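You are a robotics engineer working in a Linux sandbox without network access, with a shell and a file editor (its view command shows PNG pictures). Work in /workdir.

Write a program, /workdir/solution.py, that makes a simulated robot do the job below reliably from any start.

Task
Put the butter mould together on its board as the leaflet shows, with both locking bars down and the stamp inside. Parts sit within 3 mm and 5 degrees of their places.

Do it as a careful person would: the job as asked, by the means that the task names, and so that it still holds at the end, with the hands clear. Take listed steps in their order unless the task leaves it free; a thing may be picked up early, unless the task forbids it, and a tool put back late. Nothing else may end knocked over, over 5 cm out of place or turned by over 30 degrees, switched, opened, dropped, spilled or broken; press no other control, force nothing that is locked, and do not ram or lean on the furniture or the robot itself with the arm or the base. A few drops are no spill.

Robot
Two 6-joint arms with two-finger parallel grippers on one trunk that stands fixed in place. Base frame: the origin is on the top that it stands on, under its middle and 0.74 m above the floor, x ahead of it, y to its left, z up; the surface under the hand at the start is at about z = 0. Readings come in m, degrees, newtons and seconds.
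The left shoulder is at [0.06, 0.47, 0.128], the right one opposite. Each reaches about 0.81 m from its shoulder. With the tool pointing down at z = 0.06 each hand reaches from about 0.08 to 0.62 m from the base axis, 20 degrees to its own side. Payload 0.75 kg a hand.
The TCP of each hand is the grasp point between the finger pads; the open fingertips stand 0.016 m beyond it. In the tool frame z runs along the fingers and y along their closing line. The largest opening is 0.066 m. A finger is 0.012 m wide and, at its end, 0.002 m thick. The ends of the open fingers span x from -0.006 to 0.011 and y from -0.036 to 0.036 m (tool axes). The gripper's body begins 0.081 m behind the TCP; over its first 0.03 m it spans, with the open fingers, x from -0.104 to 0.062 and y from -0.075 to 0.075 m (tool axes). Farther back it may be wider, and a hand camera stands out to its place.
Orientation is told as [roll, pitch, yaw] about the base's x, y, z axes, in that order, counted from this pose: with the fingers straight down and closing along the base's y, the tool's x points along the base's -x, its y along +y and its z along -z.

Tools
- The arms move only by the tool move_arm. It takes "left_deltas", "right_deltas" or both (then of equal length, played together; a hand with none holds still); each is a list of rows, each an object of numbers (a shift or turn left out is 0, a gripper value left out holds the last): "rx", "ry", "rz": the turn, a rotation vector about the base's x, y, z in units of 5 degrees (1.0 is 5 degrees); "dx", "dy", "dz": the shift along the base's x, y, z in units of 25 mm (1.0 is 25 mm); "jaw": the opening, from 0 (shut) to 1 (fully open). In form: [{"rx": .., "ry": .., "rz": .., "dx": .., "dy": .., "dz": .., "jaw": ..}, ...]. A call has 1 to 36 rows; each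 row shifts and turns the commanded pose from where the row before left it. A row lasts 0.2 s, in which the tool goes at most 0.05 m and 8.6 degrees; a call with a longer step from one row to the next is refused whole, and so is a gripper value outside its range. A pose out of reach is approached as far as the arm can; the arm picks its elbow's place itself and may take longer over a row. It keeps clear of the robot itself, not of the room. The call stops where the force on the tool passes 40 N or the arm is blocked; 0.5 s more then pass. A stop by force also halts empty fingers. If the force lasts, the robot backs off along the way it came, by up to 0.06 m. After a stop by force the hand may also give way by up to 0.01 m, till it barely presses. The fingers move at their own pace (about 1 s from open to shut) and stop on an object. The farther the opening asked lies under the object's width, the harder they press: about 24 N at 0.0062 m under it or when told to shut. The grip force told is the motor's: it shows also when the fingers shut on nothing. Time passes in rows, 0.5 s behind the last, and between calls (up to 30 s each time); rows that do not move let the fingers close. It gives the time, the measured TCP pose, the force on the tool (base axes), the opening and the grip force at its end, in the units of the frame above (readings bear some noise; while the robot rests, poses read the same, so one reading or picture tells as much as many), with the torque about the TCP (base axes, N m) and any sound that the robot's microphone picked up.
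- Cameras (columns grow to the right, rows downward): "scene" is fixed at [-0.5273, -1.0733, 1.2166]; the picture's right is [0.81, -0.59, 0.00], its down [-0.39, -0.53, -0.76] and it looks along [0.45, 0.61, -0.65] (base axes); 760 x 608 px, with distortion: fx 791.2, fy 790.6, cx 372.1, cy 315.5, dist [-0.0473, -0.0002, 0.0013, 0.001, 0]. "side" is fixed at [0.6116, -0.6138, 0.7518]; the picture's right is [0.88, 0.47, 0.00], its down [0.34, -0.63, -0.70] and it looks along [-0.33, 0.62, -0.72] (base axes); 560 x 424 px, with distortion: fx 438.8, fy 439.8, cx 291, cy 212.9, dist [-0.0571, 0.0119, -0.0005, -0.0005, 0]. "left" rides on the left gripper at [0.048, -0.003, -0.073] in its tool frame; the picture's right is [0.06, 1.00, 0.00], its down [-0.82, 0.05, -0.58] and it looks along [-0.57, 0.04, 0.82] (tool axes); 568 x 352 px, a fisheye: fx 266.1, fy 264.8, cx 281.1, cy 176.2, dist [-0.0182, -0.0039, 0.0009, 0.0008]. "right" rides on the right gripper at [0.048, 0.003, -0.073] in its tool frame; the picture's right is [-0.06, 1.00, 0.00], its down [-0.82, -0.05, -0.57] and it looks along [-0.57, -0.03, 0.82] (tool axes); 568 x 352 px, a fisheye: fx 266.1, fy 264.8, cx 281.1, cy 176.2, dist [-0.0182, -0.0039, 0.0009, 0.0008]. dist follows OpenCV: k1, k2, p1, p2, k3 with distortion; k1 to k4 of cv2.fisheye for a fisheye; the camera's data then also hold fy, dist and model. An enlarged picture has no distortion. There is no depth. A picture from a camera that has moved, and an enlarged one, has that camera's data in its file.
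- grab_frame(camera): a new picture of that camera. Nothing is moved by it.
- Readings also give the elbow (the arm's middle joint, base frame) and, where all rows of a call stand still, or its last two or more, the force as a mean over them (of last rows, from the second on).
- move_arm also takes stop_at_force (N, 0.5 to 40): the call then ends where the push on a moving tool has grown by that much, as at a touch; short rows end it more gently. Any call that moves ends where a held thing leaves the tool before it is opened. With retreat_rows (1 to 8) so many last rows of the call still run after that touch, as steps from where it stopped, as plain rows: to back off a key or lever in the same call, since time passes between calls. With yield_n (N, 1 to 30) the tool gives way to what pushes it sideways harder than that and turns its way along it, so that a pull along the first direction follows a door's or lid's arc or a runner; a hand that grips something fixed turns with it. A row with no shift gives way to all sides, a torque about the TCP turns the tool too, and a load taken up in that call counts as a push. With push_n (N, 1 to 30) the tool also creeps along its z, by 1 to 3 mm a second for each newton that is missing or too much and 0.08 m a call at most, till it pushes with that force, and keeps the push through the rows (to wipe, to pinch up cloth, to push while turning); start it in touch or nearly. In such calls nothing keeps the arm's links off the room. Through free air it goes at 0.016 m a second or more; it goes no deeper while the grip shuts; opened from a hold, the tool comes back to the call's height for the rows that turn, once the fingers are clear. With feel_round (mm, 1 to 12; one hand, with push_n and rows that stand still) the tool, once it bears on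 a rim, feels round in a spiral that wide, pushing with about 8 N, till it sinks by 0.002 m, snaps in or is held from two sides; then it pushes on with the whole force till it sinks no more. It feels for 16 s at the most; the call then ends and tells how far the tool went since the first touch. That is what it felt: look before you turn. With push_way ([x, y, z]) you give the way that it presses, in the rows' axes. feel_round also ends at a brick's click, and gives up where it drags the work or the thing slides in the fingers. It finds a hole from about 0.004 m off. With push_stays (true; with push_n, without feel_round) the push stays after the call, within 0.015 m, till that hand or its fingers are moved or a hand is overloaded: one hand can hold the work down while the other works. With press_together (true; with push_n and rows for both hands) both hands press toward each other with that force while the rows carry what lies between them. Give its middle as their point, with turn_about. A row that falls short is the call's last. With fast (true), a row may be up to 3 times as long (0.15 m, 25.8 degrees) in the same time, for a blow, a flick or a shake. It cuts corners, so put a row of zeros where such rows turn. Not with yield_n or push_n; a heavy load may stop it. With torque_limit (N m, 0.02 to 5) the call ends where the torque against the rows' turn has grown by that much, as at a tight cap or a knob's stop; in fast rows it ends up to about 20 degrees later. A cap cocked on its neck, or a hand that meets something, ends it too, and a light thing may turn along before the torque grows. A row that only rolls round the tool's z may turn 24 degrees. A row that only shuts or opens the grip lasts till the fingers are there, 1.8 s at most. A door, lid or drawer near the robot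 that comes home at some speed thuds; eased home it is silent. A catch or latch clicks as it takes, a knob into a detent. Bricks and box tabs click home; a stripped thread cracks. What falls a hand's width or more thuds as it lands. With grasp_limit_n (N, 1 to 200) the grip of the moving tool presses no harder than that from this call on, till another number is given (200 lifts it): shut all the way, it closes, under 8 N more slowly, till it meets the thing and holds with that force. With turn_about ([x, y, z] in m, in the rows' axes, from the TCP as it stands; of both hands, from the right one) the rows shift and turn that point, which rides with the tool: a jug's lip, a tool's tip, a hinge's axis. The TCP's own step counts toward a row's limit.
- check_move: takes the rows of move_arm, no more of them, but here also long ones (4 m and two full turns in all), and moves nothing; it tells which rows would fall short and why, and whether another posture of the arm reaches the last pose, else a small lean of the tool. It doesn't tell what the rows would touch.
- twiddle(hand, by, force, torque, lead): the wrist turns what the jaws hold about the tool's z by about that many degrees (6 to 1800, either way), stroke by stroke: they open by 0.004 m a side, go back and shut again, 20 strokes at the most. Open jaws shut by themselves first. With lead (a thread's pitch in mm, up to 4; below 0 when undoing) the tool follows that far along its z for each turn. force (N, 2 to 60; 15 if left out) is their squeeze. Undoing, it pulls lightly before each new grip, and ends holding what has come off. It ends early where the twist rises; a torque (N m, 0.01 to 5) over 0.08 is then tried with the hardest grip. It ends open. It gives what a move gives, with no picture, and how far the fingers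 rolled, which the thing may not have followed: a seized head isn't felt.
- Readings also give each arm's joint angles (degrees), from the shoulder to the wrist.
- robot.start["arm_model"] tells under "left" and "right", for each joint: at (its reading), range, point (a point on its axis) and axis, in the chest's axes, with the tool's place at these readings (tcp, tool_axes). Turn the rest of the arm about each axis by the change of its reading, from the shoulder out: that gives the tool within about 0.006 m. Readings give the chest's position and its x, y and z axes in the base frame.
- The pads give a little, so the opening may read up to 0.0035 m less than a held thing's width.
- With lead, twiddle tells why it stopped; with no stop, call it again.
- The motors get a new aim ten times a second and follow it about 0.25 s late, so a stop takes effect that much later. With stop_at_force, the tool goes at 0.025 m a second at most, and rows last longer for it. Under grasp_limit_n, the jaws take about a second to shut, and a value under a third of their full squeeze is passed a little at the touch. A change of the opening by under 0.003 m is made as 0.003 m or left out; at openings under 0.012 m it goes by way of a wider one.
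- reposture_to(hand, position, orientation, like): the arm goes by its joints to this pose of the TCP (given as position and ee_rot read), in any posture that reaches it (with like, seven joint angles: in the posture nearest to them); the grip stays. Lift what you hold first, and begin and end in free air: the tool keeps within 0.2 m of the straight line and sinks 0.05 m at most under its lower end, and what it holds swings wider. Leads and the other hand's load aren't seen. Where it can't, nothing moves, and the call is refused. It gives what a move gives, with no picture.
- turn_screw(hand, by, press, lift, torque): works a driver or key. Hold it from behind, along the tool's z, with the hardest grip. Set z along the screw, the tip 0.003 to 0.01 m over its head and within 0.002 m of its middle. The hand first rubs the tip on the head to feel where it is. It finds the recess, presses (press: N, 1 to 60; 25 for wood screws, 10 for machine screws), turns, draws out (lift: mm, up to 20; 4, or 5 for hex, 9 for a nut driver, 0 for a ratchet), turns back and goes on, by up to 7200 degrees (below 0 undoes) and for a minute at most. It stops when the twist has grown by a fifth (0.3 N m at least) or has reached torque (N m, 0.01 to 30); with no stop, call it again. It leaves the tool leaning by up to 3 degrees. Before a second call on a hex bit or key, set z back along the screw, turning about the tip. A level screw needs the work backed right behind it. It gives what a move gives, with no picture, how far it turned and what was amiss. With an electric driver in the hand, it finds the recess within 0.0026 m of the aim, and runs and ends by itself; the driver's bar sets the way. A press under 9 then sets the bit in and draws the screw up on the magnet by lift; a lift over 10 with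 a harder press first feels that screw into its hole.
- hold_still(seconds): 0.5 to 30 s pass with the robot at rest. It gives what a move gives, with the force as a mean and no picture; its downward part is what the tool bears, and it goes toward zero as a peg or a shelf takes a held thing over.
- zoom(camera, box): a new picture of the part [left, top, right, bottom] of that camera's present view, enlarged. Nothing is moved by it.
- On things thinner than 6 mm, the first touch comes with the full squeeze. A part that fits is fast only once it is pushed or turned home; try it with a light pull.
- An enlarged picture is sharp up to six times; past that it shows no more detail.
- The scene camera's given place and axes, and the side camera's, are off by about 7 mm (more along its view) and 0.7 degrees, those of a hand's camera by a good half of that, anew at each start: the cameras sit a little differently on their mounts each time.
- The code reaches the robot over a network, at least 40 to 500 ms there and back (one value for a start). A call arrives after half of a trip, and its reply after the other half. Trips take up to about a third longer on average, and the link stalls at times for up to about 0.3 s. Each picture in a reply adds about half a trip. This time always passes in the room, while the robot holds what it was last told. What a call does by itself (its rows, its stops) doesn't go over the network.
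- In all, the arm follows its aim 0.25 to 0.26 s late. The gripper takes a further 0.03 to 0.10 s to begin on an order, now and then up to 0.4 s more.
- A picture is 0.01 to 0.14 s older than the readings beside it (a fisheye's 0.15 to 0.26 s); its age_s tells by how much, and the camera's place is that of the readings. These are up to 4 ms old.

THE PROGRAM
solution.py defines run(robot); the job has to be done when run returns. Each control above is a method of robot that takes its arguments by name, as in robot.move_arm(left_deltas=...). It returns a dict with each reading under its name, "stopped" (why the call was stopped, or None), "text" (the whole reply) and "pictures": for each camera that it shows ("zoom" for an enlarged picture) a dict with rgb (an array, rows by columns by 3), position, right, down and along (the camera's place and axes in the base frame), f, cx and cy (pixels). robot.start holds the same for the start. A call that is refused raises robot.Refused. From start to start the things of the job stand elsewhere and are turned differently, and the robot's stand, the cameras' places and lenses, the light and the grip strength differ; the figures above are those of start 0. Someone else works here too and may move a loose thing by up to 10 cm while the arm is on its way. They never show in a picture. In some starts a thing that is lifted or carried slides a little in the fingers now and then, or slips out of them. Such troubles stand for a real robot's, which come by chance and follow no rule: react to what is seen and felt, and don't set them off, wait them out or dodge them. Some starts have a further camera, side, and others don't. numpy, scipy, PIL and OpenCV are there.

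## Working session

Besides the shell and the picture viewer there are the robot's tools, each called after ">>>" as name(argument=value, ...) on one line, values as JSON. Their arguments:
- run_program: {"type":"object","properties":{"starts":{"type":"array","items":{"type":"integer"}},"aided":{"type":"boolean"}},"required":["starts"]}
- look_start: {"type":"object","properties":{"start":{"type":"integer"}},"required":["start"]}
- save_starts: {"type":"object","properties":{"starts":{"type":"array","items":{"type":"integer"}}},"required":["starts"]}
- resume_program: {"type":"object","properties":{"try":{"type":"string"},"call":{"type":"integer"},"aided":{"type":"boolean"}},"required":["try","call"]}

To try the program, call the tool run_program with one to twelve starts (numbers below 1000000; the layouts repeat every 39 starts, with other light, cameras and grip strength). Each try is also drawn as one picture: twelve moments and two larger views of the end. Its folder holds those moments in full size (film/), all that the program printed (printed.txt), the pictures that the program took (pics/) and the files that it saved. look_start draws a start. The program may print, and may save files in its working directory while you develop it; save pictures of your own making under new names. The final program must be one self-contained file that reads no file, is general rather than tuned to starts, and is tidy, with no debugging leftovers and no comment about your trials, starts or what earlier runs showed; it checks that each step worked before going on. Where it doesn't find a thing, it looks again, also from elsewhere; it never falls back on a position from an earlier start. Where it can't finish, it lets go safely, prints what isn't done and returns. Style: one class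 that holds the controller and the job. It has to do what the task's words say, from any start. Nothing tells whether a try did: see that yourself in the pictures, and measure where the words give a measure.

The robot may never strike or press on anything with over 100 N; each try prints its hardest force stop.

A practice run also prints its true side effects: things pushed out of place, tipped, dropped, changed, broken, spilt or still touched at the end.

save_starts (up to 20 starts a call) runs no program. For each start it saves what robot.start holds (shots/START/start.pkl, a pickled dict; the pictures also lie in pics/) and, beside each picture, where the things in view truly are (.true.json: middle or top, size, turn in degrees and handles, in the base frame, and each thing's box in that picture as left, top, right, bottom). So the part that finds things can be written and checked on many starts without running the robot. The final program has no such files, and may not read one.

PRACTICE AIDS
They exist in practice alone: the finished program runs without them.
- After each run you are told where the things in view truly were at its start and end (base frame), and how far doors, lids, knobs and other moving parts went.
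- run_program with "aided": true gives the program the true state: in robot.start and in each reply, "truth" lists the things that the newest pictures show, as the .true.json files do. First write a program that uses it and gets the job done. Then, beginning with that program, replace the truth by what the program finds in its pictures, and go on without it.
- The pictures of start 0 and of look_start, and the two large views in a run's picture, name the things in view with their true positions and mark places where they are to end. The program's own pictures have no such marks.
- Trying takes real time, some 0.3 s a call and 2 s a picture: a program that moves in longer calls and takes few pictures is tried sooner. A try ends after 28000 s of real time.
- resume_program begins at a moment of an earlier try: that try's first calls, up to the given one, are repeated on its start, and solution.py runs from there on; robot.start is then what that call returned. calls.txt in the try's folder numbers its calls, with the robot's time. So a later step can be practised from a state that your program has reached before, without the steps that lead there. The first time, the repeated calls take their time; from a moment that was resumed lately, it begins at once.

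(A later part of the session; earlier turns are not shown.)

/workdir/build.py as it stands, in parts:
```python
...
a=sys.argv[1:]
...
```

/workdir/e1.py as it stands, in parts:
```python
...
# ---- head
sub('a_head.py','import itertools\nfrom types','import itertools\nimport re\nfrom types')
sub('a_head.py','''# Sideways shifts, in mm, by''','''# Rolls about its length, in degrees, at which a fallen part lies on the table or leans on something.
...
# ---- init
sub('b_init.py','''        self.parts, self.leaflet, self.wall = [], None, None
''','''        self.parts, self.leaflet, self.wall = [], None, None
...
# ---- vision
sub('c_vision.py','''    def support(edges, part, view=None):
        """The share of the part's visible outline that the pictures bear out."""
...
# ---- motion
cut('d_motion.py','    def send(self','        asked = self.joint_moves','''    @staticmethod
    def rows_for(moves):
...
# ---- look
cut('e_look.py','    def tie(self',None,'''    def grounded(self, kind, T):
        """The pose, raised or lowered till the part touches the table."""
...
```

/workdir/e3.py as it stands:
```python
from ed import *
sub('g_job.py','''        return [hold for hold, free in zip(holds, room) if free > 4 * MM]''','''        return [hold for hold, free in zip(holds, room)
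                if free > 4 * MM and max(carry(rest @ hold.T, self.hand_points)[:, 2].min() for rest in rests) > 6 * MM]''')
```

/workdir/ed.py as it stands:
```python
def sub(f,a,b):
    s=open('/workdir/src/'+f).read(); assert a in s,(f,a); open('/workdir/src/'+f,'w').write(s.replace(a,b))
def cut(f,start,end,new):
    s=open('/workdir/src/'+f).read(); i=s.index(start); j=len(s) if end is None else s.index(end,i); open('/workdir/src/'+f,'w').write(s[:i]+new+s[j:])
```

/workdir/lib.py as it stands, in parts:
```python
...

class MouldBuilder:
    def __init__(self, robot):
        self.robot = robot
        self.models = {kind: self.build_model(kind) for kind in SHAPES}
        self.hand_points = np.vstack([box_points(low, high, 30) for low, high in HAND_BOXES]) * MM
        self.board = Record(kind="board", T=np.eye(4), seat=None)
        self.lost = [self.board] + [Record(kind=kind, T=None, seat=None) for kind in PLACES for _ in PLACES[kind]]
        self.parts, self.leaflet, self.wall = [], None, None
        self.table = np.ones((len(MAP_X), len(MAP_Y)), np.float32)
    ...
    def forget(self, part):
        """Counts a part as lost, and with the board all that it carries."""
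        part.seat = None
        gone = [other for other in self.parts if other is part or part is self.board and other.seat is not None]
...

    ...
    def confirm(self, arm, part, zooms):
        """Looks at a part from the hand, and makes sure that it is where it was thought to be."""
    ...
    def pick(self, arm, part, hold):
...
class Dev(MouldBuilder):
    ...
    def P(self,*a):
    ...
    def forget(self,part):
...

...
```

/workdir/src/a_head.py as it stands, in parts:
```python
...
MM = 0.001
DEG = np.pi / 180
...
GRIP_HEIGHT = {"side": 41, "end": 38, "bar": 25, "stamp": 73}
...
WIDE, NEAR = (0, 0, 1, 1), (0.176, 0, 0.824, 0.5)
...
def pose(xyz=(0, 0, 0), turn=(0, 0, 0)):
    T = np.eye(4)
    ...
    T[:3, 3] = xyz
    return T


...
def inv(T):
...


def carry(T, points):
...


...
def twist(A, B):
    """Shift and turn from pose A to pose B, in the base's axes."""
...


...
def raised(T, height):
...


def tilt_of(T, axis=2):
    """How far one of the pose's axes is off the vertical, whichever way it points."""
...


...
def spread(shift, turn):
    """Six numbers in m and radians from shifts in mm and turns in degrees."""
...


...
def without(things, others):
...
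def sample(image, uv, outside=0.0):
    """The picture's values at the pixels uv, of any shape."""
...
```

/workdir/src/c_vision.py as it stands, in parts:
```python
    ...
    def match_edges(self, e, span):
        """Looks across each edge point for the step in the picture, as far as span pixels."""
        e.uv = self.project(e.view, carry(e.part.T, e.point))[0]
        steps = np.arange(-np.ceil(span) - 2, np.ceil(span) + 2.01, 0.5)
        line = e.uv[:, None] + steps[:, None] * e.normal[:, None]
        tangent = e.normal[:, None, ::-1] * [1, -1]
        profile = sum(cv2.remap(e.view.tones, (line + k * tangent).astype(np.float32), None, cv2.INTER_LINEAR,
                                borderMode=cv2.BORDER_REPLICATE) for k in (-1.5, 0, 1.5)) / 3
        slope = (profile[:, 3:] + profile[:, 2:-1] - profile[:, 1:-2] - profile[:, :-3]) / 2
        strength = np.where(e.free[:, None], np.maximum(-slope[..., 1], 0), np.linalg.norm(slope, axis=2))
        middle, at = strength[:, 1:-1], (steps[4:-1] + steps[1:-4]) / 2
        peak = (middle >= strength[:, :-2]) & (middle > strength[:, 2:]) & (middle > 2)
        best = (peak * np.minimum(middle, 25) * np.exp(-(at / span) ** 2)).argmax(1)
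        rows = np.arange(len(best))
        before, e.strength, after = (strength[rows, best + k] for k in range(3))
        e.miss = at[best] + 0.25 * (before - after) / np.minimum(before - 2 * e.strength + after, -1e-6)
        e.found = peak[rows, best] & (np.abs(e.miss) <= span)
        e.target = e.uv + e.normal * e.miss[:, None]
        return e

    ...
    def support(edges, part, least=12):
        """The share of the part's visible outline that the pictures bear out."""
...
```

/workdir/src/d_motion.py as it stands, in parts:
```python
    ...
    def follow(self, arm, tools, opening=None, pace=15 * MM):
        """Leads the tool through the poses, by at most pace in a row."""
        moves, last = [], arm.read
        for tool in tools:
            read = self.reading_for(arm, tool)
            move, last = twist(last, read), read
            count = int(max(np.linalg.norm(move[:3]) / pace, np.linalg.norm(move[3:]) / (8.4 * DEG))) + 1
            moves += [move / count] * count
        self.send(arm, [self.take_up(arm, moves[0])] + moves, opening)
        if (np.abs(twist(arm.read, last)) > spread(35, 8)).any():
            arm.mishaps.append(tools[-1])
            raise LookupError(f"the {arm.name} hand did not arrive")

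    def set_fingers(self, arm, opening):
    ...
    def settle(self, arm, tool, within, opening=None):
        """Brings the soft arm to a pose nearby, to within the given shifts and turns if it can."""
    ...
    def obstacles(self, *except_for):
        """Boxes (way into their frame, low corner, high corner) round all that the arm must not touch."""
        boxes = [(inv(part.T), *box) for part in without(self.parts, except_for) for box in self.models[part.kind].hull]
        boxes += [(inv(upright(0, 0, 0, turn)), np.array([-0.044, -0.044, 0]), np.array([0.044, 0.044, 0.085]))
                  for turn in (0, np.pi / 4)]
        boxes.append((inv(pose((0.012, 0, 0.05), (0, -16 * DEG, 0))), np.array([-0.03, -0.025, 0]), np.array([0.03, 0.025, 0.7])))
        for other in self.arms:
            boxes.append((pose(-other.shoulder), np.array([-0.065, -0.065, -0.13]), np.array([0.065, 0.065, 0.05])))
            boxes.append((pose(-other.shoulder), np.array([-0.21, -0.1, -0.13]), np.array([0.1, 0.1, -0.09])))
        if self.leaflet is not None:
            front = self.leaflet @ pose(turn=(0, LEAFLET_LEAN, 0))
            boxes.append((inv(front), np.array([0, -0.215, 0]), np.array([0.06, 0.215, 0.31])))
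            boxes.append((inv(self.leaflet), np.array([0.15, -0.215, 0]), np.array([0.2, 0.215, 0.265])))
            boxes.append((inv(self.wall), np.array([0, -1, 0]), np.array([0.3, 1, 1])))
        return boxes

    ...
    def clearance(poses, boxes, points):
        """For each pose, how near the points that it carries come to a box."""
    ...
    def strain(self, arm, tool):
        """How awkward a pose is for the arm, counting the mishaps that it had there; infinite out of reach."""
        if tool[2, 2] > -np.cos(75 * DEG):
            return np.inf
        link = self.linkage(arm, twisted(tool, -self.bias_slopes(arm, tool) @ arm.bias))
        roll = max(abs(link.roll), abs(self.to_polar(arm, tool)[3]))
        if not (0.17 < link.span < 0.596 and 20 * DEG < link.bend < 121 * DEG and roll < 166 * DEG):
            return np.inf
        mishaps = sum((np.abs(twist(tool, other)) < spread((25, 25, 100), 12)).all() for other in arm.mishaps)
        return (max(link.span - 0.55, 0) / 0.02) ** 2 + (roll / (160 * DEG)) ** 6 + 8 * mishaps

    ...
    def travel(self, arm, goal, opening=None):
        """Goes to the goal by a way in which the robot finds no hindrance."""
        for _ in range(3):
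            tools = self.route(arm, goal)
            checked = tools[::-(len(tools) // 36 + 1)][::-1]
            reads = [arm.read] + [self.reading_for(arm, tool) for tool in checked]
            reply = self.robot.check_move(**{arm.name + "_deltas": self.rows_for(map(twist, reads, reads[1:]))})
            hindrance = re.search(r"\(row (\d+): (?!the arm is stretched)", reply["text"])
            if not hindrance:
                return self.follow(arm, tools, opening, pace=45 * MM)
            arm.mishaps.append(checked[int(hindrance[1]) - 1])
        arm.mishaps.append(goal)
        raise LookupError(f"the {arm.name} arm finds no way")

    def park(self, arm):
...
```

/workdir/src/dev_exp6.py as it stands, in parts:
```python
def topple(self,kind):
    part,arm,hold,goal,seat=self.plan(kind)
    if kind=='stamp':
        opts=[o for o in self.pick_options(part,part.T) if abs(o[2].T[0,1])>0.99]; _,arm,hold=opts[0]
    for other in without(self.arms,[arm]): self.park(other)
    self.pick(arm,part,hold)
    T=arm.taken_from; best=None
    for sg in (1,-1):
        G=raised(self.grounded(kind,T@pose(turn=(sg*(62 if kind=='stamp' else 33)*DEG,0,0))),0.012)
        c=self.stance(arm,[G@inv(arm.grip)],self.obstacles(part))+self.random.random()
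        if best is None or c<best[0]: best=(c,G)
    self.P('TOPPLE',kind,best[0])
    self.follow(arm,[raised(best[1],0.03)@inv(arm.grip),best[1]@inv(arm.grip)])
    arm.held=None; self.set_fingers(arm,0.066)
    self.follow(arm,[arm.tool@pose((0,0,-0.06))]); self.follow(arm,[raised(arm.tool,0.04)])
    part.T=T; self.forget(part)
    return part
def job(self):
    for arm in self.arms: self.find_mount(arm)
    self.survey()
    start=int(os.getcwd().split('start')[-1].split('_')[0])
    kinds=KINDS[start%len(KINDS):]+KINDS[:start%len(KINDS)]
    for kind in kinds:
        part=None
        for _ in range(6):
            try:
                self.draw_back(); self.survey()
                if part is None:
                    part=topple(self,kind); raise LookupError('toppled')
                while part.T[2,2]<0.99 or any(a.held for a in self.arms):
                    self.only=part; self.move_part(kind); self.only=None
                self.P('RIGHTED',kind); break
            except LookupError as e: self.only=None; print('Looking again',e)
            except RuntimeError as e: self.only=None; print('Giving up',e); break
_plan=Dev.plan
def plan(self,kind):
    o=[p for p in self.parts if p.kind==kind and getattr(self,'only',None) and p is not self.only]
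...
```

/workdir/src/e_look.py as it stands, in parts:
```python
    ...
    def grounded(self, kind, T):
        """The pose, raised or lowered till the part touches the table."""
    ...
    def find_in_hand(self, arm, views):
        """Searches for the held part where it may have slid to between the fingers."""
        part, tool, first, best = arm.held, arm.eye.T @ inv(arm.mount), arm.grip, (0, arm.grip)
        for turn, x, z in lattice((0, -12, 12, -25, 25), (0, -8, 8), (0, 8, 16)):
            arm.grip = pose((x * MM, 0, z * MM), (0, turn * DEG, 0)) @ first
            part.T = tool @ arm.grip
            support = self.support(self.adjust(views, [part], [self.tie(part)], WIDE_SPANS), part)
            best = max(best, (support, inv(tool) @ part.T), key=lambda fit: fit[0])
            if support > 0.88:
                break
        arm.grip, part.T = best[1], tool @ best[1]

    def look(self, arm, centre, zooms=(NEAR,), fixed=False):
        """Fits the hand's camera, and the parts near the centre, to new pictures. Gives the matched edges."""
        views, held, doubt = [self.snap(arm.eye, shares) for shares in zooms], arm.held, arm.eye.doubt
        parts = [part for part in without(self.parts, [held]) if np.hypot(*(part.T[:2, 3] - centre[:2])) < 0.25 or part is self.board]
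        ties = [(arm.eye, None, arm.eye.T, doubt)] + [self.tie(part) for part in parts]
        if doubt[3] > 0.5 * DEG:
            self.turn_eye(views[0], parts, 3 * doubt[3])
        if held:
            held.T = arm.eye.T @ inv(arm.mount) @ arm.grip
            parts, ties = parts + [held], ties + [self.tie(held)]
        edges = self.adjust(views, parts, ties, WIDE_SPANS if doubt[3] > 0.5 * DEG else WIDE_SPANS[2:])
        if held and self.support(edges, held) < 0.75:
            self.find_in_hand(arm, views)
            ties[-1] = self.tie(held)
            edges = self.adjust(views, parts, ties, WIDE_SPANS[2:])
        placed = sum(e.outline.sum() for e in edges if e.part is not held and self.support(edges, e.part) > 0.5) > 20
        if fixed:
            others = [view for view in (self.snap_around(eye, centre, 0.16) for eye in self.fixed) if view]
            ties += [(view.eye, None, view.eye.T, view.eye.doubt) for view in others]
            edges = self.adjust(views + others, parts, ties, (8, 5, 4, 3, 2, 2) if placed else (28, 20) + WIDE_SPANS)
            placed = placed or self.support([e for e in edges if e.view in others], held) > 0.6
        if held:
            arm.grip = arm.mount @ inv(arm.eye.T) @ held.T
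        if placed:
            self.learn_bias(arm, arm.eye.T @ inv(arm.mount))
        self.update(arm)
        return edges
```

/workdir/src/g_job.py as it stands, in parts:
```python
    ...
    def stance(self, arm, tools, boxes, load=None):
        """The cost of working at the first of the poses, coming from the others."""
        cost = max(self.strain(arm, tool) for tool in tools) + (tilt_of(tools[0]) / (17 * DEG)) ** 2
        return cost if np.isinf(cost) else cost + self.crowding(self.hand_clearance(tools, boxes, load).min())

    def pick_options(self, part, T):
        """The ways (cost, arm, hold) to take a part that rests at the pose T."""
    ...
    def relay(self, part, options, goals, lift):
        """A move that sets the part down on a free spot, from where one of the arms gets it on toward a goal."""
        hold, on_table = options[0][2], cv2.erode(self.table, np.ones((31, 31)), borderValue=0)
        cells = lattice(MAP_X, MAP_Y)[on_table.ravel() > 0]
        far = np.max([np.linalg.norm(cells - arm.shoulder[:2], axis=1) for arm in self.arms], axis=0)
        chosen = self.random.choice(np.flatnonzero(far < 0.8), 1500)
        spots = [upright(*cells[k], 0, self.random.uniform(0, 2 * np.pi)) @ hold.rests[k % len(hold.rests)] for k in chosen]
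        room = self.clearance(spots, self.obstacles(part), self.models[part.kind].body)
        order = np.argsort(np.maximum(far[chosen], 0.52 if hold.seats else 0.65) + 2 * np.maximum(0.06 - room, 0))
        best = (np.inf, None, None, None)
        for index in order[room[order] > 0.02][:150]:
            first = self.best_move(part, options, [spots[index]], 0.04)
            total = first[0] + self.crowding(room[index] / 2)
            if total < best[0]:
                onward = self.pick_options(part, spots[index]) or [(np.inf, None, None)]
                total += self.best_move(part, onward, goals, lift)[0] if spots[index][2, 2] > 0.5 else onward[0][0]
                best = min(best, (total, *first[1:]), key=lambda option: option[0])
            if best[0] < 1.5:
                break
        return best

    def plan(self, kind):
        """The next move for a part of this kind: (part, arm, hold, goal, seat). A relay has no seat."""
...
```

View /workdir/m.png

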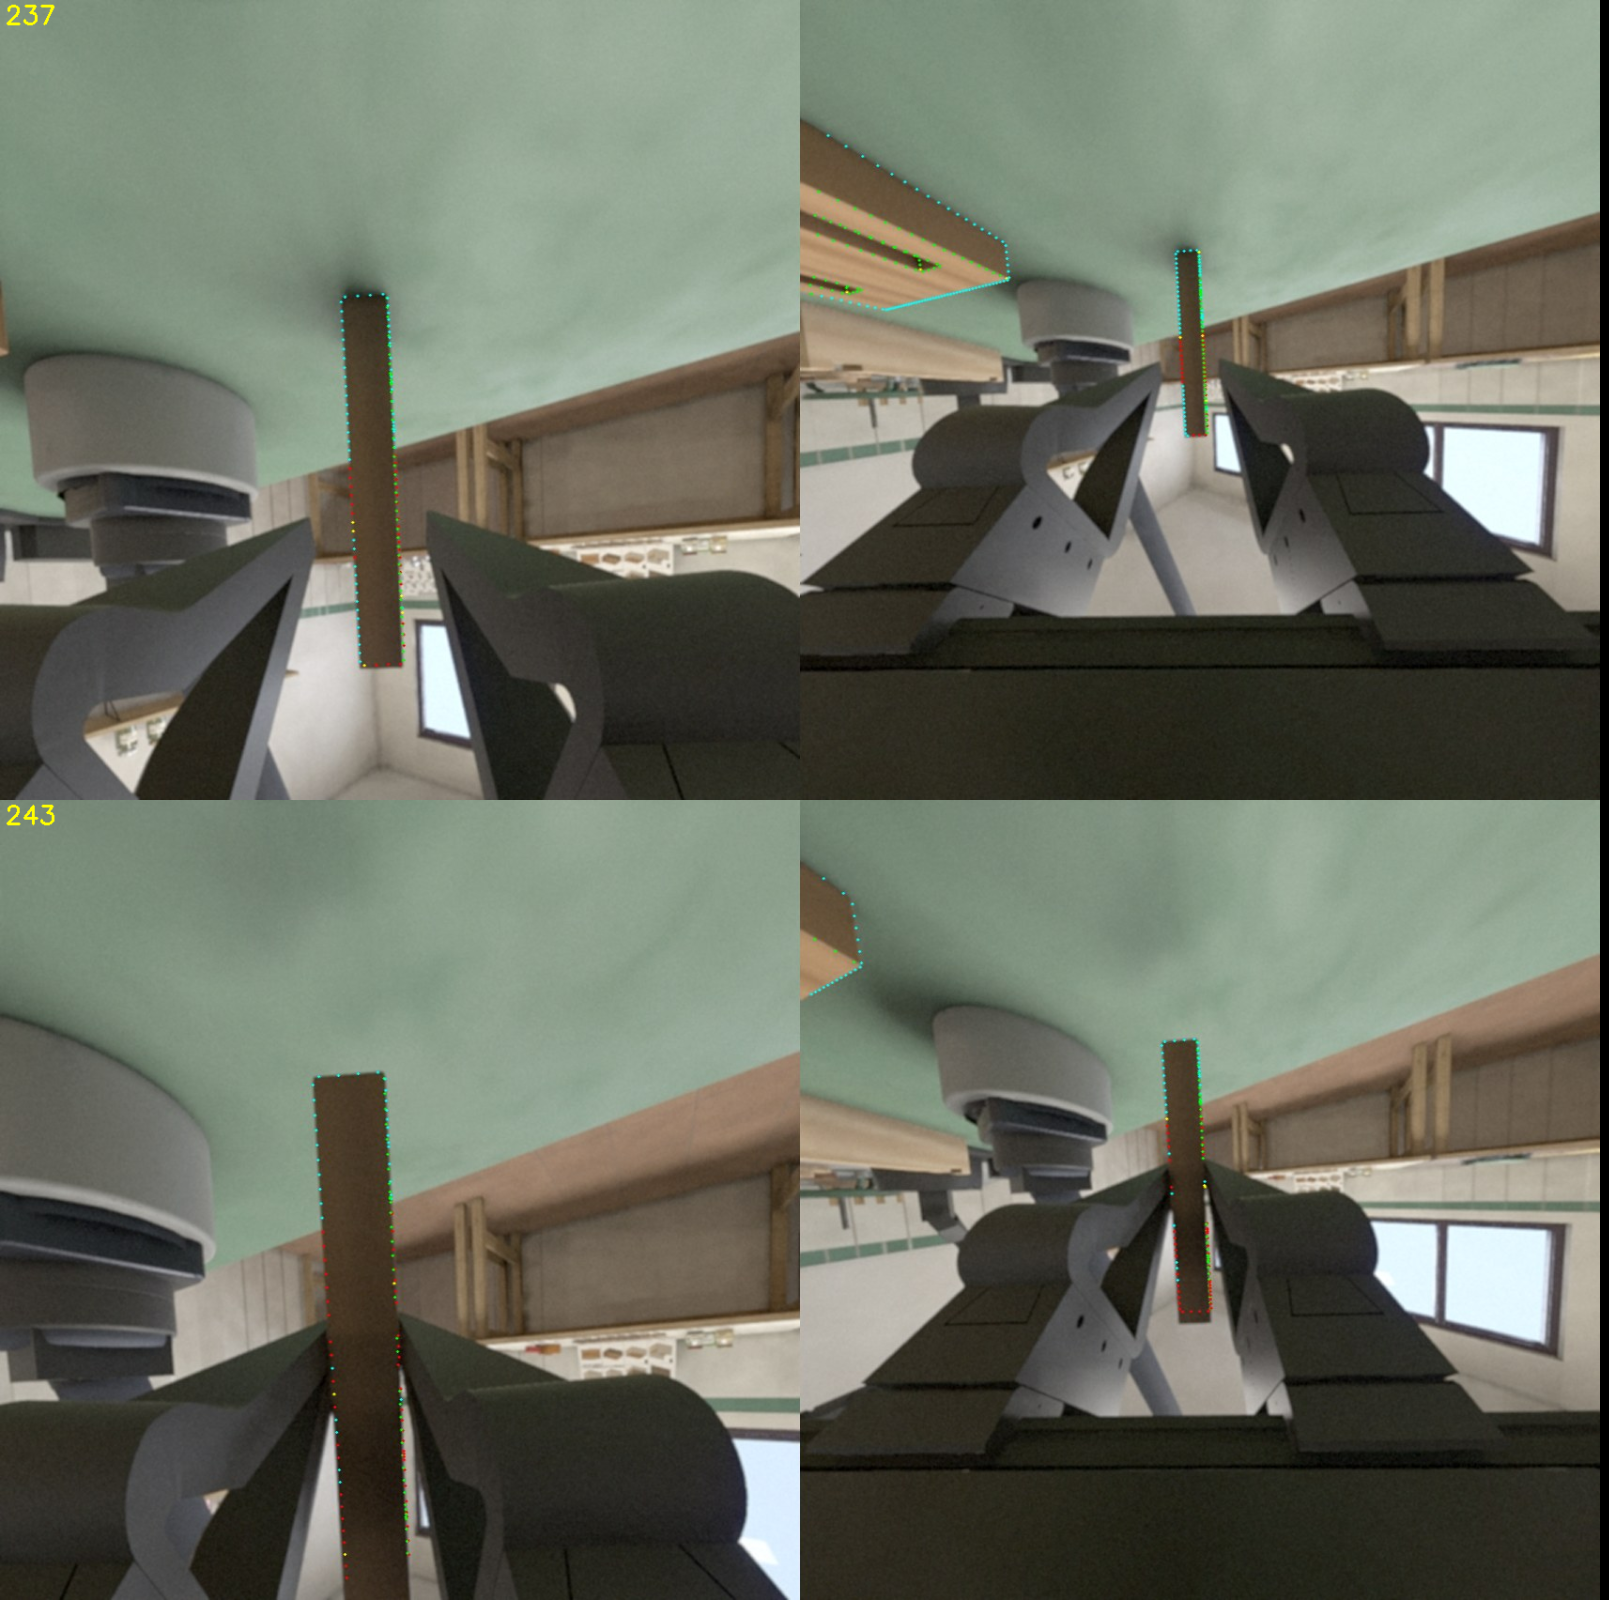

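```bash
cd /workdir && cat > e4.py <<'EOF'
from ed import *
sub('c_vision.py','''        strength = np.where(e.free[:, None], np.maximum(-slope[..., 1], 0), np.linalg.norm(slope, axis=2))
''','''        by_colour = e.free & (sample(e.view.paper.astype(np.float32), line[:, -1]) < 0.5)
        strength = np.where(by_colour[:, None], np.maximum(-slope[..., 1], 0), np.linalg.norm(slope, axis=2))
''')
sub('c_vision.py','''        """Looks across each edge point for the step in the picture, as far as span pixels."""''','''        """Looks across each edge point, as far as span pixels, for the step in brightness or from wood to table."""''')
sub('e_look.py','''        part, tool, first, best = arm.held, arm.eye.T @ inv(arm.mount), arm.grip, (0, arm.grip)
''','''        part, tool, first, best = arm.held, arm.eye.T @ inv(arm.mount), arm.grip, (0.6, arm.grip)
''')
sub('e_look.py','''        if held:
            arm.grip = arm.mount''','''        if held and self.support(edges, held) > 0.5:
            arm.grip = arm.mount''')
sub('d_motion.py','''        if (np.abs(twist(arm.read, last)) > spread(35, 8)).any():
            arm.mishaps.append(tools[-1])
            raise LookupError(f"the {arm.name} hand did not arrive")
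''','')
sub('d_motion.py','''            if not hindrance:
                return self.follow(arm, tools, opening, pace=45 * MM)
            arm.mishaps.append(checked[int(hindrance[1]) - 1])
''','''            if hindrance:
                arm.mishaps.append(checked[int(hindrance[1]) - 1])
                continue
            self.follow(arm, tools, opening, pace=45 * MM)
            if (np.abs(twist(arm.tool, tools[-1])) < spread(35, 8)).all():
                return
            break
''')
sub('d_motion.py','''        if not (0.17 < link.span < 0.596 and 20 * DEG < link.bend < 121 * DEG and roll < 166 * DEG):
''','''        off_mast = np.hypot(*carry(inv(MAST), np.linspace(link.elbow, link.wrist, 8))[:, :2].T).min()
        if not (0.17 < link.span < 0.596 and 20 * DEG < link.bend < 121 * DEG and roll < 166 * DEG and off_mast > 0.06):
''')
sub('d_motion.py','''(roll / (160 * DEG)) ** 6 + 8 * mishaps''','''(roll / (160 * DEG)) ** 6 + (max(0.1 - off_mast, 0) / 0.015) ** 2 + 8 * mishaps''')
sub('d_motion.py','''(inv(pose((0.012, 0, 0.05), (0, -16 * DEG, 0))), np''','''(inv(MAST), np''')
sub('a_head.py','''class MouldBuilder:''','''MAST = pose((0.012, 0, 0.05), (0, -16 * DEG, 0))  # the robot's own pole, along z


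class MouldBuilder:''')
sub('g_job.py','''        cost = max(self.strain(arm, tool) for tool in tools) + (tilt_of(tools[0]) / (17 * DEG)) ** 2
''','''        gaze = np.arccos(-(tools[0] @ arm.mount)[2, 2])
        cost = (tilt_of(tools[0]) / (17 * DEG)) ** 2 + (max(gaze - 60 * DEG, 0) / (12 * DEG)) ** 2
        cost += max(self.strain(arm, tool) for tool in tools)
''')
sub('g_job.py','''The cost of working at the first of the poses, coming from the others."""''','''The cost of working at the first of the poses, coming from the others. The camera had best see the table."""''')
sub('g_job.py','''        order = np.argsort(np.maximum(far[chosen], 0.52 if hold.seats else 0.65) + 2 * np.maximum(0.06 - room, 0))
''','''        cramped = np.maximum(0.06 - room, 0) + np.maximum((0.14 if hold.seats else 0.22) - np.hypot(*cells[chosen].T), 0)
        order = np.argsort(np.maximum(far[chosen], 0.52 if hold.seats else 0.7) + 2 * cramped)
''')
cut('dev_exp6.py','def topple','def job','''def topple(self,kind):
    part,arm,hold,goal,seat=self.plan(kind)
    for other in without(self.arms,[arm]): self.park(other)
    T=part.T
    if kind=='stamp':
        opts=[o for o in self.pick_options(part,part.T) if abs(o[2].T[0,1])>0.99]; _,arm,hold=opts[0]
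        for other in without(self.arms,[arm]): self.park(other)
        self.pick(arm,part,hold)
        Gs=[raised(self.grounded(kind,T@pose(turn=(sg*66*DEG,0,0))),0.004) for sg in (1,-1)]
        G=min(Gs,key=lambda G:self.stance(arm,[G@inv(arm.grip)],self.obstacles(part)))
        self.travel(arm,raised(G,0.03)@inv(arm.grip)); self.follow(arm,[G@inv(arm.grip)])
        arm.held=None; self.set_fingers(arm,0.066)
        self.follow(arm,[arm.tool@pose((0,0,-0.06))]); self.follow(arm,[raised(arm.tool,0.04)])
    else:
        sg=self.random.choice([-1,1]) if not TOWARD else min((-1,1),key=lambda s:self.clearance([T@pose((0,s*0.04,0))],self.obstacles(part),self.models[kind].body)[0])
        H=self.models[kind].size[2]; up=H-GRIP_HEIGHT[kind]*MM+0.016-0.007
        at=lambda y,z: part.T@pose((0,sg*y,z))@hold.T
        self.travel(arm,at(-0.02,up+0.04),0.0); self.confirm(arm,part,(WIDE,))
        self.settle(arm,at(-0.02,up),spread(2,2))
        self.follow(arm,[at(0.012,up)],pace=0.006); self.follow(arm,[raised(arm.tool,0.05)],0.04)
    self.P('TOPPLE',kind)
    part.T=T; self.forget(part)
    return part
TOWARD=False
''')
sub('dev_exp6.py',"self.only=None; print('Giving up',e); break\n","self.only=None; print('Giving up',e); break\n        if any(a.held for a in self.arms) or self.lost: return\n")
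EOF
python3 e4.py; python3 build.py dev_exp6.py "KINDS=['side','bar','stamp']"
```

```text
Traceback (most recent call last):
  File "/workdir/e4.py", line 34, in <module>
    sub('a_head.py','''class MouldBuilder:''','''MAST = pose((0.012, 0, 0.05), (0, -16 * DEG, 0))  # the robot's own pole, along z
    ~~~^^^^^^^^^^^^^^^^^^^^^^^^^^^^^^^^^^^^^^^^^^^^^^^^^^^^^^^^^^^^^^^^^^^^^^^^^^^^^^^^^^^^^^^^^^^^^^^^^^^^^^^^^^^^^^^^^^^^^^^^^^^
    
    
    
    
    class MouldBuilder:''')
    ^^^^^^^^^^^^^^^^^^^^^^^
  File "/workdir/ed.py", line 2, in sub
    s=open('/workdir/src/'+f).read(); assert a in s,(f,a); open('/workdir/src/'+f,'w').write(s.replace(a,b))
                                             ^^^^^^
AssertionError: ('a_head.py', 'class MouldBuilder:')
```

>>> run_program(starts=[12,1,14,9], aided=true)

```text
start 12: the program ran to its end; ended at 26 s after 23 calls; force stops 0; side effects: none; picture: runs/017_start12/film.png
truly, at the start (base frame, m): mould board middle [0.253, 0.022, 0.011], turned 152.0 degrees; grooved mould side middle [0.185, 0.225, 0.03], turned -168.0 degrees; mould end middle [0.128, -0.18, 0.026], turned -54.0 degrees; notched locking bar middle [0.426, 0.033, 0.014], turned 2.0 degrees; grooved mould side middle [0.332, 0.36, 0.03], turned 99.0 degrees; mould end middle [0.225, -0.299, 0.026], turned -110.0 degrees; notched locking bar middle [0.325, -0.185, 0.014], turned -13.0 degrees; butter stamp middle [0.436, 0.206, 0.042], turned 146.0 degrees; mould leaflet middle [0.622, 0.003, 0.133], turned -88.0 degrees
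truly, at the end (base frame, m): mould board middle [0.253, 0.022, 0.011], turned 152.0 degrees; grooved mould side middle [0.185, 0.225, 0.03], turned -168.0 degrees; mould end middle [0.128, -0.18, 0.026], turned -54.0 degrees; notched locking bar middle [0.426, 0.033, 0.014], turned 2.0 degrees; grooved mould side middle [0.332, 0.36, 0.03], turned 99.0 degrees; mould end middle [0.225, -0.299, 0.026], turned -110.0 degrees; notched locking bar middle [0.325, -0.185, 0.014], turned -13.0 degrees; butter stamp middle [0.436, 0.206, 0.042], turned 146.0 degrees; mould leaflet middle [0.622, 0.003, 0.133], turned -88.0 degrees
~~~~~^^^^^^^^^^^
  File "solution.py", line 1351, in plan
    r=super().plan(kind); part,arm,hold,goal,seat=r; grip=hold.T
  File "solution.py", line 1065, in plan
    (part, self.pick_options(part, part.T)) for part in self.parts if part.kind == kind and part.seat is None]
           ~~~~~~~~~~~~~~~~~^^^^^^^^^^^^^^
  File "solution.py", line 1019, in pick_options
    boxes = self.obstacles(part)
  File "solution.py", line 601, in obstacles
    boxes.append((inv(MAST), np.array([-0.03, -0.025, 0]), np.array([0.03, 0.025, 0.7])))
                      ^^^^
NameError: name 'MAST' is not defined

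start 1: the program ran to its end; ended at 30 s after 23 calls; force stops 0; side effects: none; picture: runs/017_start1/film.png
truly, at the start (base frame, m): mould board middle [0.205, -0.047, 0.011], turned -23.0 degrees; grooved mould side middle [0.099, 0.241, 0.03], turned -49.0 degrees; mould end middle [0.191, -0.214, 0.026], turned -109.0 degrees; notched locking bar middle [0.355, -0.271, 0.014], turned -68.0 degrees; grooved mould side middle [0.396, 0.342, 0.03], turned 37.0 degrees; mould end middle [0.058, -0.24, 0.026], turned -133.0 degrees; notched locking bar middle [0.257, -0.372, 0.014], turned 74.0 degrees; butter stamp middle [0.392, 0.196, 0.042], turned 78.0 degrees; mould leaflet middle [0.57, -0.099, 0.133], turned -95.0 degrees
truly, at the end (base frame, m): mould board middle [0.205, -0.047, 0.011], turned -23.0 degrees; grooved mould side middle [0.099, 0.241, 0.03], turned -49.0 degrees; mould end middle [0.191, -0.214, 0.026], turned -109.0 degrees; notched locking bar middle [0.355, -0.271, 0.014], turned -68.0 degrees; grooved mould side middle [0.396, 0.342, 0.03], turned 37.0 degrees; mould end middle [0.058, -0.24, 0.026], turned -133.0 degrees; notched locking bar middle [0.257, -0.372, 0.014], turned 74.0 degrees; butter stamp middle [0.392, 0.196, 0.042], turned 78.0 degrees; mould leaflet middle [0.57, -0.099, 0.133], turned -95.0 degrees
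~~~~~^^^^^^^^^^^
  File "solution.py", line 1351, in plan
    r=super().plan(kind); part,arm,hold,goal,seat=r; grip=hold.T
  File "solution.py", line 1065, in plan
    (part, self.pick_options(part, part.T)) for part in self.parts if part.kind == kind and part.seat is None]
           ~~~~~~~~~~~~~~~~~^^^^^^^^^^^^^^
  File "solution.py", line 1019, in pick_options
    boxes = self.obstacles(part)
  File "solution.py", line 601, in obstacles
    boxes.append((inv(MAST), np.array([-0.03, -0.025, 0]), np.array([0.03, 0.025, 0.7])))
                      ^^^^
NameError: name 'MAST' is not defined

start 14: the program ran to its end; ended at 32 s after 23 calls; force stops 0; side effects: none; picture: runs/017_start14/film.png
truly, at the start (base frame, m): mould board middle [0.195, 0.005, 0.011], turned 1.0 degrees; grooved mould side middle [0.279, 0.355, 0.03], turned -59.0 degrees; mould end middle [0.134, -0.159, 0.026], turned -91.0 degrees; notched locking bar middle [0.414, -0.219, 0.014], turned 87.0 degrees; grooved mould side middle [0.305, 0.172, 0.03], turned 171.0 degrees; mould end middle [0.128, -0.206, 0.026], turned -107.0 degrees; notched locking bar middle [0.393, -0.036, 0.014], turned -30.0 degrees; butter stamp middle [0.423, 0.341, 0.042], turned 11.0 degrees; mould leaflet middle [0.622, -0.02, 0.133], turned -88.0 degrees
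truly, at the end (base frame, m): mould board middle [0.195, 0.005, 0.011], turned 1.0 degrees; grooved mould side middle [0.279, 0.355, 0.03], turned -59.0 degrees; mould end middle [0.134, -0.159, 0.026], turned -91.0 degrees; notched locking bar middle [0.414, -0.219, 0.014], turned 87.0 degrees; grooved mould side middle [0.305, 0.172, 0.03], turned 171.0 degrees; mould end middle [0.128, -0.206, 0.026], turned -107.0 degrees; notched locking bar middle [0.393, -0.036, 0.014], turned -30.0 degrees; butter stamp middle [0.423, 0.341, 0.042], turned 11.0 degrees; mould leaflet middle [0.622, -0.02, 0.133], turned -88.0 degrees
~~~~~^^^^^^^^^^^
  File "solution.py", line 1351, in plan
    r=super().plan(kind); part,arm,hold,goal,seat=r; grip=hold.T
  File "solution.py", line 1065, in plan
    (part, self.pick_options(part, part.T)) for part in self.parts if part.kind == kind and part.seat is None]
           ~~~~~~~~~~~~~~~~~^^^^^^^^^^^^^^
  File "solution.py", line 1019, in pick_options
    boxes = self.obstacles(part)
  File "solution.py", line 601, in obstacles
    boxes.append((inv(MAST), np.array([-0.03, -0.025, 0]), np.array([0.03, 0.025, 0.7])))
                      ^^^^
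NameError: name 'MAST' is not defined

start 9: the program ran to its end; ended at 40 s after 23 calls; force stops 0; side effects: none; picture: runs/017_start9/film.png
truly, at the start (base frame, m): mould board middle [0.197, -0.077, 0.011], turned -81.0 degrees; grooved mould side middle [0.202, 0.234, 0.03], turned 101.0 degrees; mould end middle [0.165, -0.268, 0.026], turned -73.0 degrees; notched locking bar middle [0.355, -0.345, 0.014], turned -114.0 degrees; grooved mould side middle [0.365, 0.337, 0.03], turned -167.0 degrees; mould end middle [0.072, -0.276, 0.026], turned -99.0 degrees; notched locking bar middle [0.386, -0.152, 0.014], turned -36.0 degrees; butter stamp middle [0.377, 0.182, 0.042], turned -159.0 degrees; mould leaflet middle [0.591, -0.024, 0.133], turned -90.0 degrees
truly, at the end (base frame, m): mould board middle [0.197, -0.077, 0.011], turned -81.0 degrees; grooved mould side middle [0.202, 0.234, 0.03], turned 101.0 degrees; mould end middle [0.165, -0.268, 0.026], turned -73.0 degrees; notched locking bar middle [0.355, -0.345, 0.014], turned -114.0 degrees; grooved mould side middle [0.365, 0.337, 0.03], turned -167.0 degrees; mould end middle [0.072, -0.276, 0.026], turned -99.0 degrees; notched locking bar middle [0.386, -0.152, 0.014], turned -36.0 degrees; butter stamp middle [0.377, 0.182, 0.042], turned -159.0 degrees; mould leaflet middle [0.591, -0.024, 0.133], turned -90.0 degrees
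~~~~~^^^^^^^^^^^
  File "solution.py", line 1351, in plan
    r=super().plan(kind); part,arm,hold,goal,seat=r; grip=hold.T
  File "solution.py", line 1065, in plan
    (part, self.pick_options(part, part.T)) for part in self.parts if part.kind == kind and part.seat is None]
           ~~~~~~~~~~~~~~~~~^^^^^^^^^^^^^^
  File "solution.py", line 1019, in pick_options
    boxes = self.obstacles(part)
  File "solution.py", line 601, in obstacles
    boxes.append((inv(MAST), np.array([-0.03, -0.025, 0]), np.array([0.03, 0.025, 0.7])))
                      ^^^^
NameError: name 'MAST' is not defined
```

```bash
cd /workdir && python3 - <<'EOF'
s=open('e4.py').read()
i=s.index("sub('a_head.py','''class MouldBuilder")
s="from ed import *\n"+s[i:].replace("sub('a_head.py'","sub('b_init.py'",1)
exec(s)
EOF
python3 build.py lib && python3 t14.py 1 33 && python3 build.py dev_exp6.py "KINDS=['side','bar','stamp']"
```

```text
1  end r 40>50b c9,9 @(0.42,0.07) 2s | end l 42>48c c7,12 @(0.35,0.06) 4s |
33  bar r 34>56b c5,11 @(0.18,-0.18) 7s | bar r 50>40c c9,8 @(0.11,0.22) 17s |
```

```bash
cd /workdir && ls && wc -l src/*.py solution.py && cat build.py && cat st.sh && cat src/dev_exp6.py 2>/dev/null || cat dev_exp6.py
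```

```text
build.py
dbg.py
e1.py
e2.py
e3.py
e4.py
ed.py
fit31.pkl
harness.py
lay.py
lay0.png
lay1.png
lib.py
m.png
m0.png
m1.png
m2.png
meas.py
mont.py
pics
rp.py
runs
shots
solution.py
src
src_013
st.sh
start0
sv.py
t1.py
t10.py
t11.py
t12.py
t13.py
t14.py
t2.py
t3.py
t4.py
t5.py
t6.py
t7.py
t8.py
t9.py
vis.py
vs.py
   182 src/a_head.py
    34 src/b_init.py
   255 src/c_vision.py
   245 src/d_motion.py
    96 src/dev.py
    46 src/dev_exp1.py
    66 src/dev_exp2.py
    13 src/dev_exp3.py
    20 src/dev_exp4.py
    23 src/dev_exp5.py
    51 src/dev_exp6.py
    69 src/e_look.py
   199 src/f_survey.py
    98 src/g_job.py
   214 src/h_act.py
  1445 solution.py
  3056 total
import sys,glob,os
os.chdir('/workdir/src')
core=''.join(open(f).read() for f in sorted(glob.glob('[a-h]_*.py')))
a=sys.argv[1:]
if a and a[0]=='final':
    out=core+'\ndef run(robot):\n    MouldBuilder(robot).job()\n'
else:
    exp=[x for x in a if x.endswith('.py')]
    out=core+open('dev.py').read().replace('#EXP',open(exp[0]).read() if exp else '')+'CHEAT=%s\n'%('cheat' in a)+''.join(x+'\n' for x in a if '=' in x)
compile(out,'solution.py','exec')
open('/workdir/'+('lib.py' if 'lib' in a else 'solution.py'),'w').write(out)
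#!/bin/bash
# summary of the runs with a prefix
for d in runs/$1*; do echo "== $d $(grep -c 'WORK.*True' $d/out.txt) ok, $(grep -c 'WORK.*False' $d/out.txt) retries, $(grep -c RELAY $d/out.txt) relays; $(tail -1 $d/out.txt)"; grep "SAY\|STOPPED\|Error\|FORGET\|WORK.*False" $d/out.txt | grep -v "put together"| cut -c1-170 | head -${2:-8}; done
def topple(self,kind):
    part,arm,hold,goal,seat=self.plan(kind)
    for other in without(self.arms,[arm]): self.park(other)
    T=part.T
    if kind=='stamp':
        opts=[o for o in self.pick_options(part,part.T) if abs(o[2].T[0,1])>0.99]; _,arm,hold=opts[0]
        for other in without(self.arms,[arm]): self.park(other)
        self.pick(arm,part,hold)
        Gs=[raised(self.grounded(kind,T@pose(turn=(sg*66*DEG,0,0))),0.004) for sg in (1,-1)]
        G=min(Gs,key=lambda G:self.stance(arm,[G@inv(arm.grip)],self.obstacles(part)))
        self.travel(arm,raised(G,0.03)@inv(arm.grip)); self.follow(arm,[G@inv(arm.grip)])
        arm.held=None; self.set_fingers(arm,0.066)
        self.follow(arm,[arm.tool@pose((0,0,-0.06))]); self.follow(arm,[raised(arm.tool,0.04)])
    else:
        sg=self.random.choice([-1,1]) if not TOWARD else min((-1,1),key=lambda s:self.clearance([T@pose((0,s*0.04,0))],self.obstacles(part),self.models[kind].body)[0])
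        H=self.models[kind].size[2]; up=H-GRIP_HEIGHT[kind]*MM+0.016-0.007
        at=lambda y,z: part.T@pose((0,sg*y,z))@hold.T
        self.travel(arm,at(-0.02,up+0.04),0.0); self.confirm(arm,part,(WIDE,))
        self.settle(arm,at(-0.02,up),spread(2,2))
        self.follow(arm,[at(0.012,up)],pace=0.006); self.follow(arm,[raised(arm.tool,0.05)],0.04)
    self.P('TOPPLE',kind)
    part.T=T; self.forget(part)
    return part
TOWARD=False
def job(self):
    for arm in self.arms: self.find_mount(arm)
    self.survey()
    start=int(os.getcwd().split('start')[-1].split('_')[0])
    kinds=KINDS[start%len(KINDS):]+KINDS[:start%len(KINDS)]
    for kind in kinds:
        part=None
        for _ in range(6):
            try:
                self.draw_back(); self.survey()
                if part is None:
                    part=topple(self,kind); raise LookupError('toppled')
                while part.T[2,2]<0.99 or any(a.held for a in self.arms):
                    self.only=part; self.move_part(kind); self.only=None
                self.P('RIGHTED',kind); break
            except LookupError as e: self.only=None; print('Looking again',e)
            except RuntimeError as e: self.only=None; print('Giving up',e); break
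        if any(a.held for a in self.arms) or self.lost: return
_plan=Dev.plan
def plan(self,kind):
    o=[p for p in self.parts if p.kind==kind and getattr(self,'only',None) and p is not self.only]
    for p in o: p.seat=pose((9,9,9))
    try: return _plan(self,kind)
    finally:
        for p in o: p.seat=None
Dev.job=job; Dev.plan=plan
KINDS=['side','end','bar']
```

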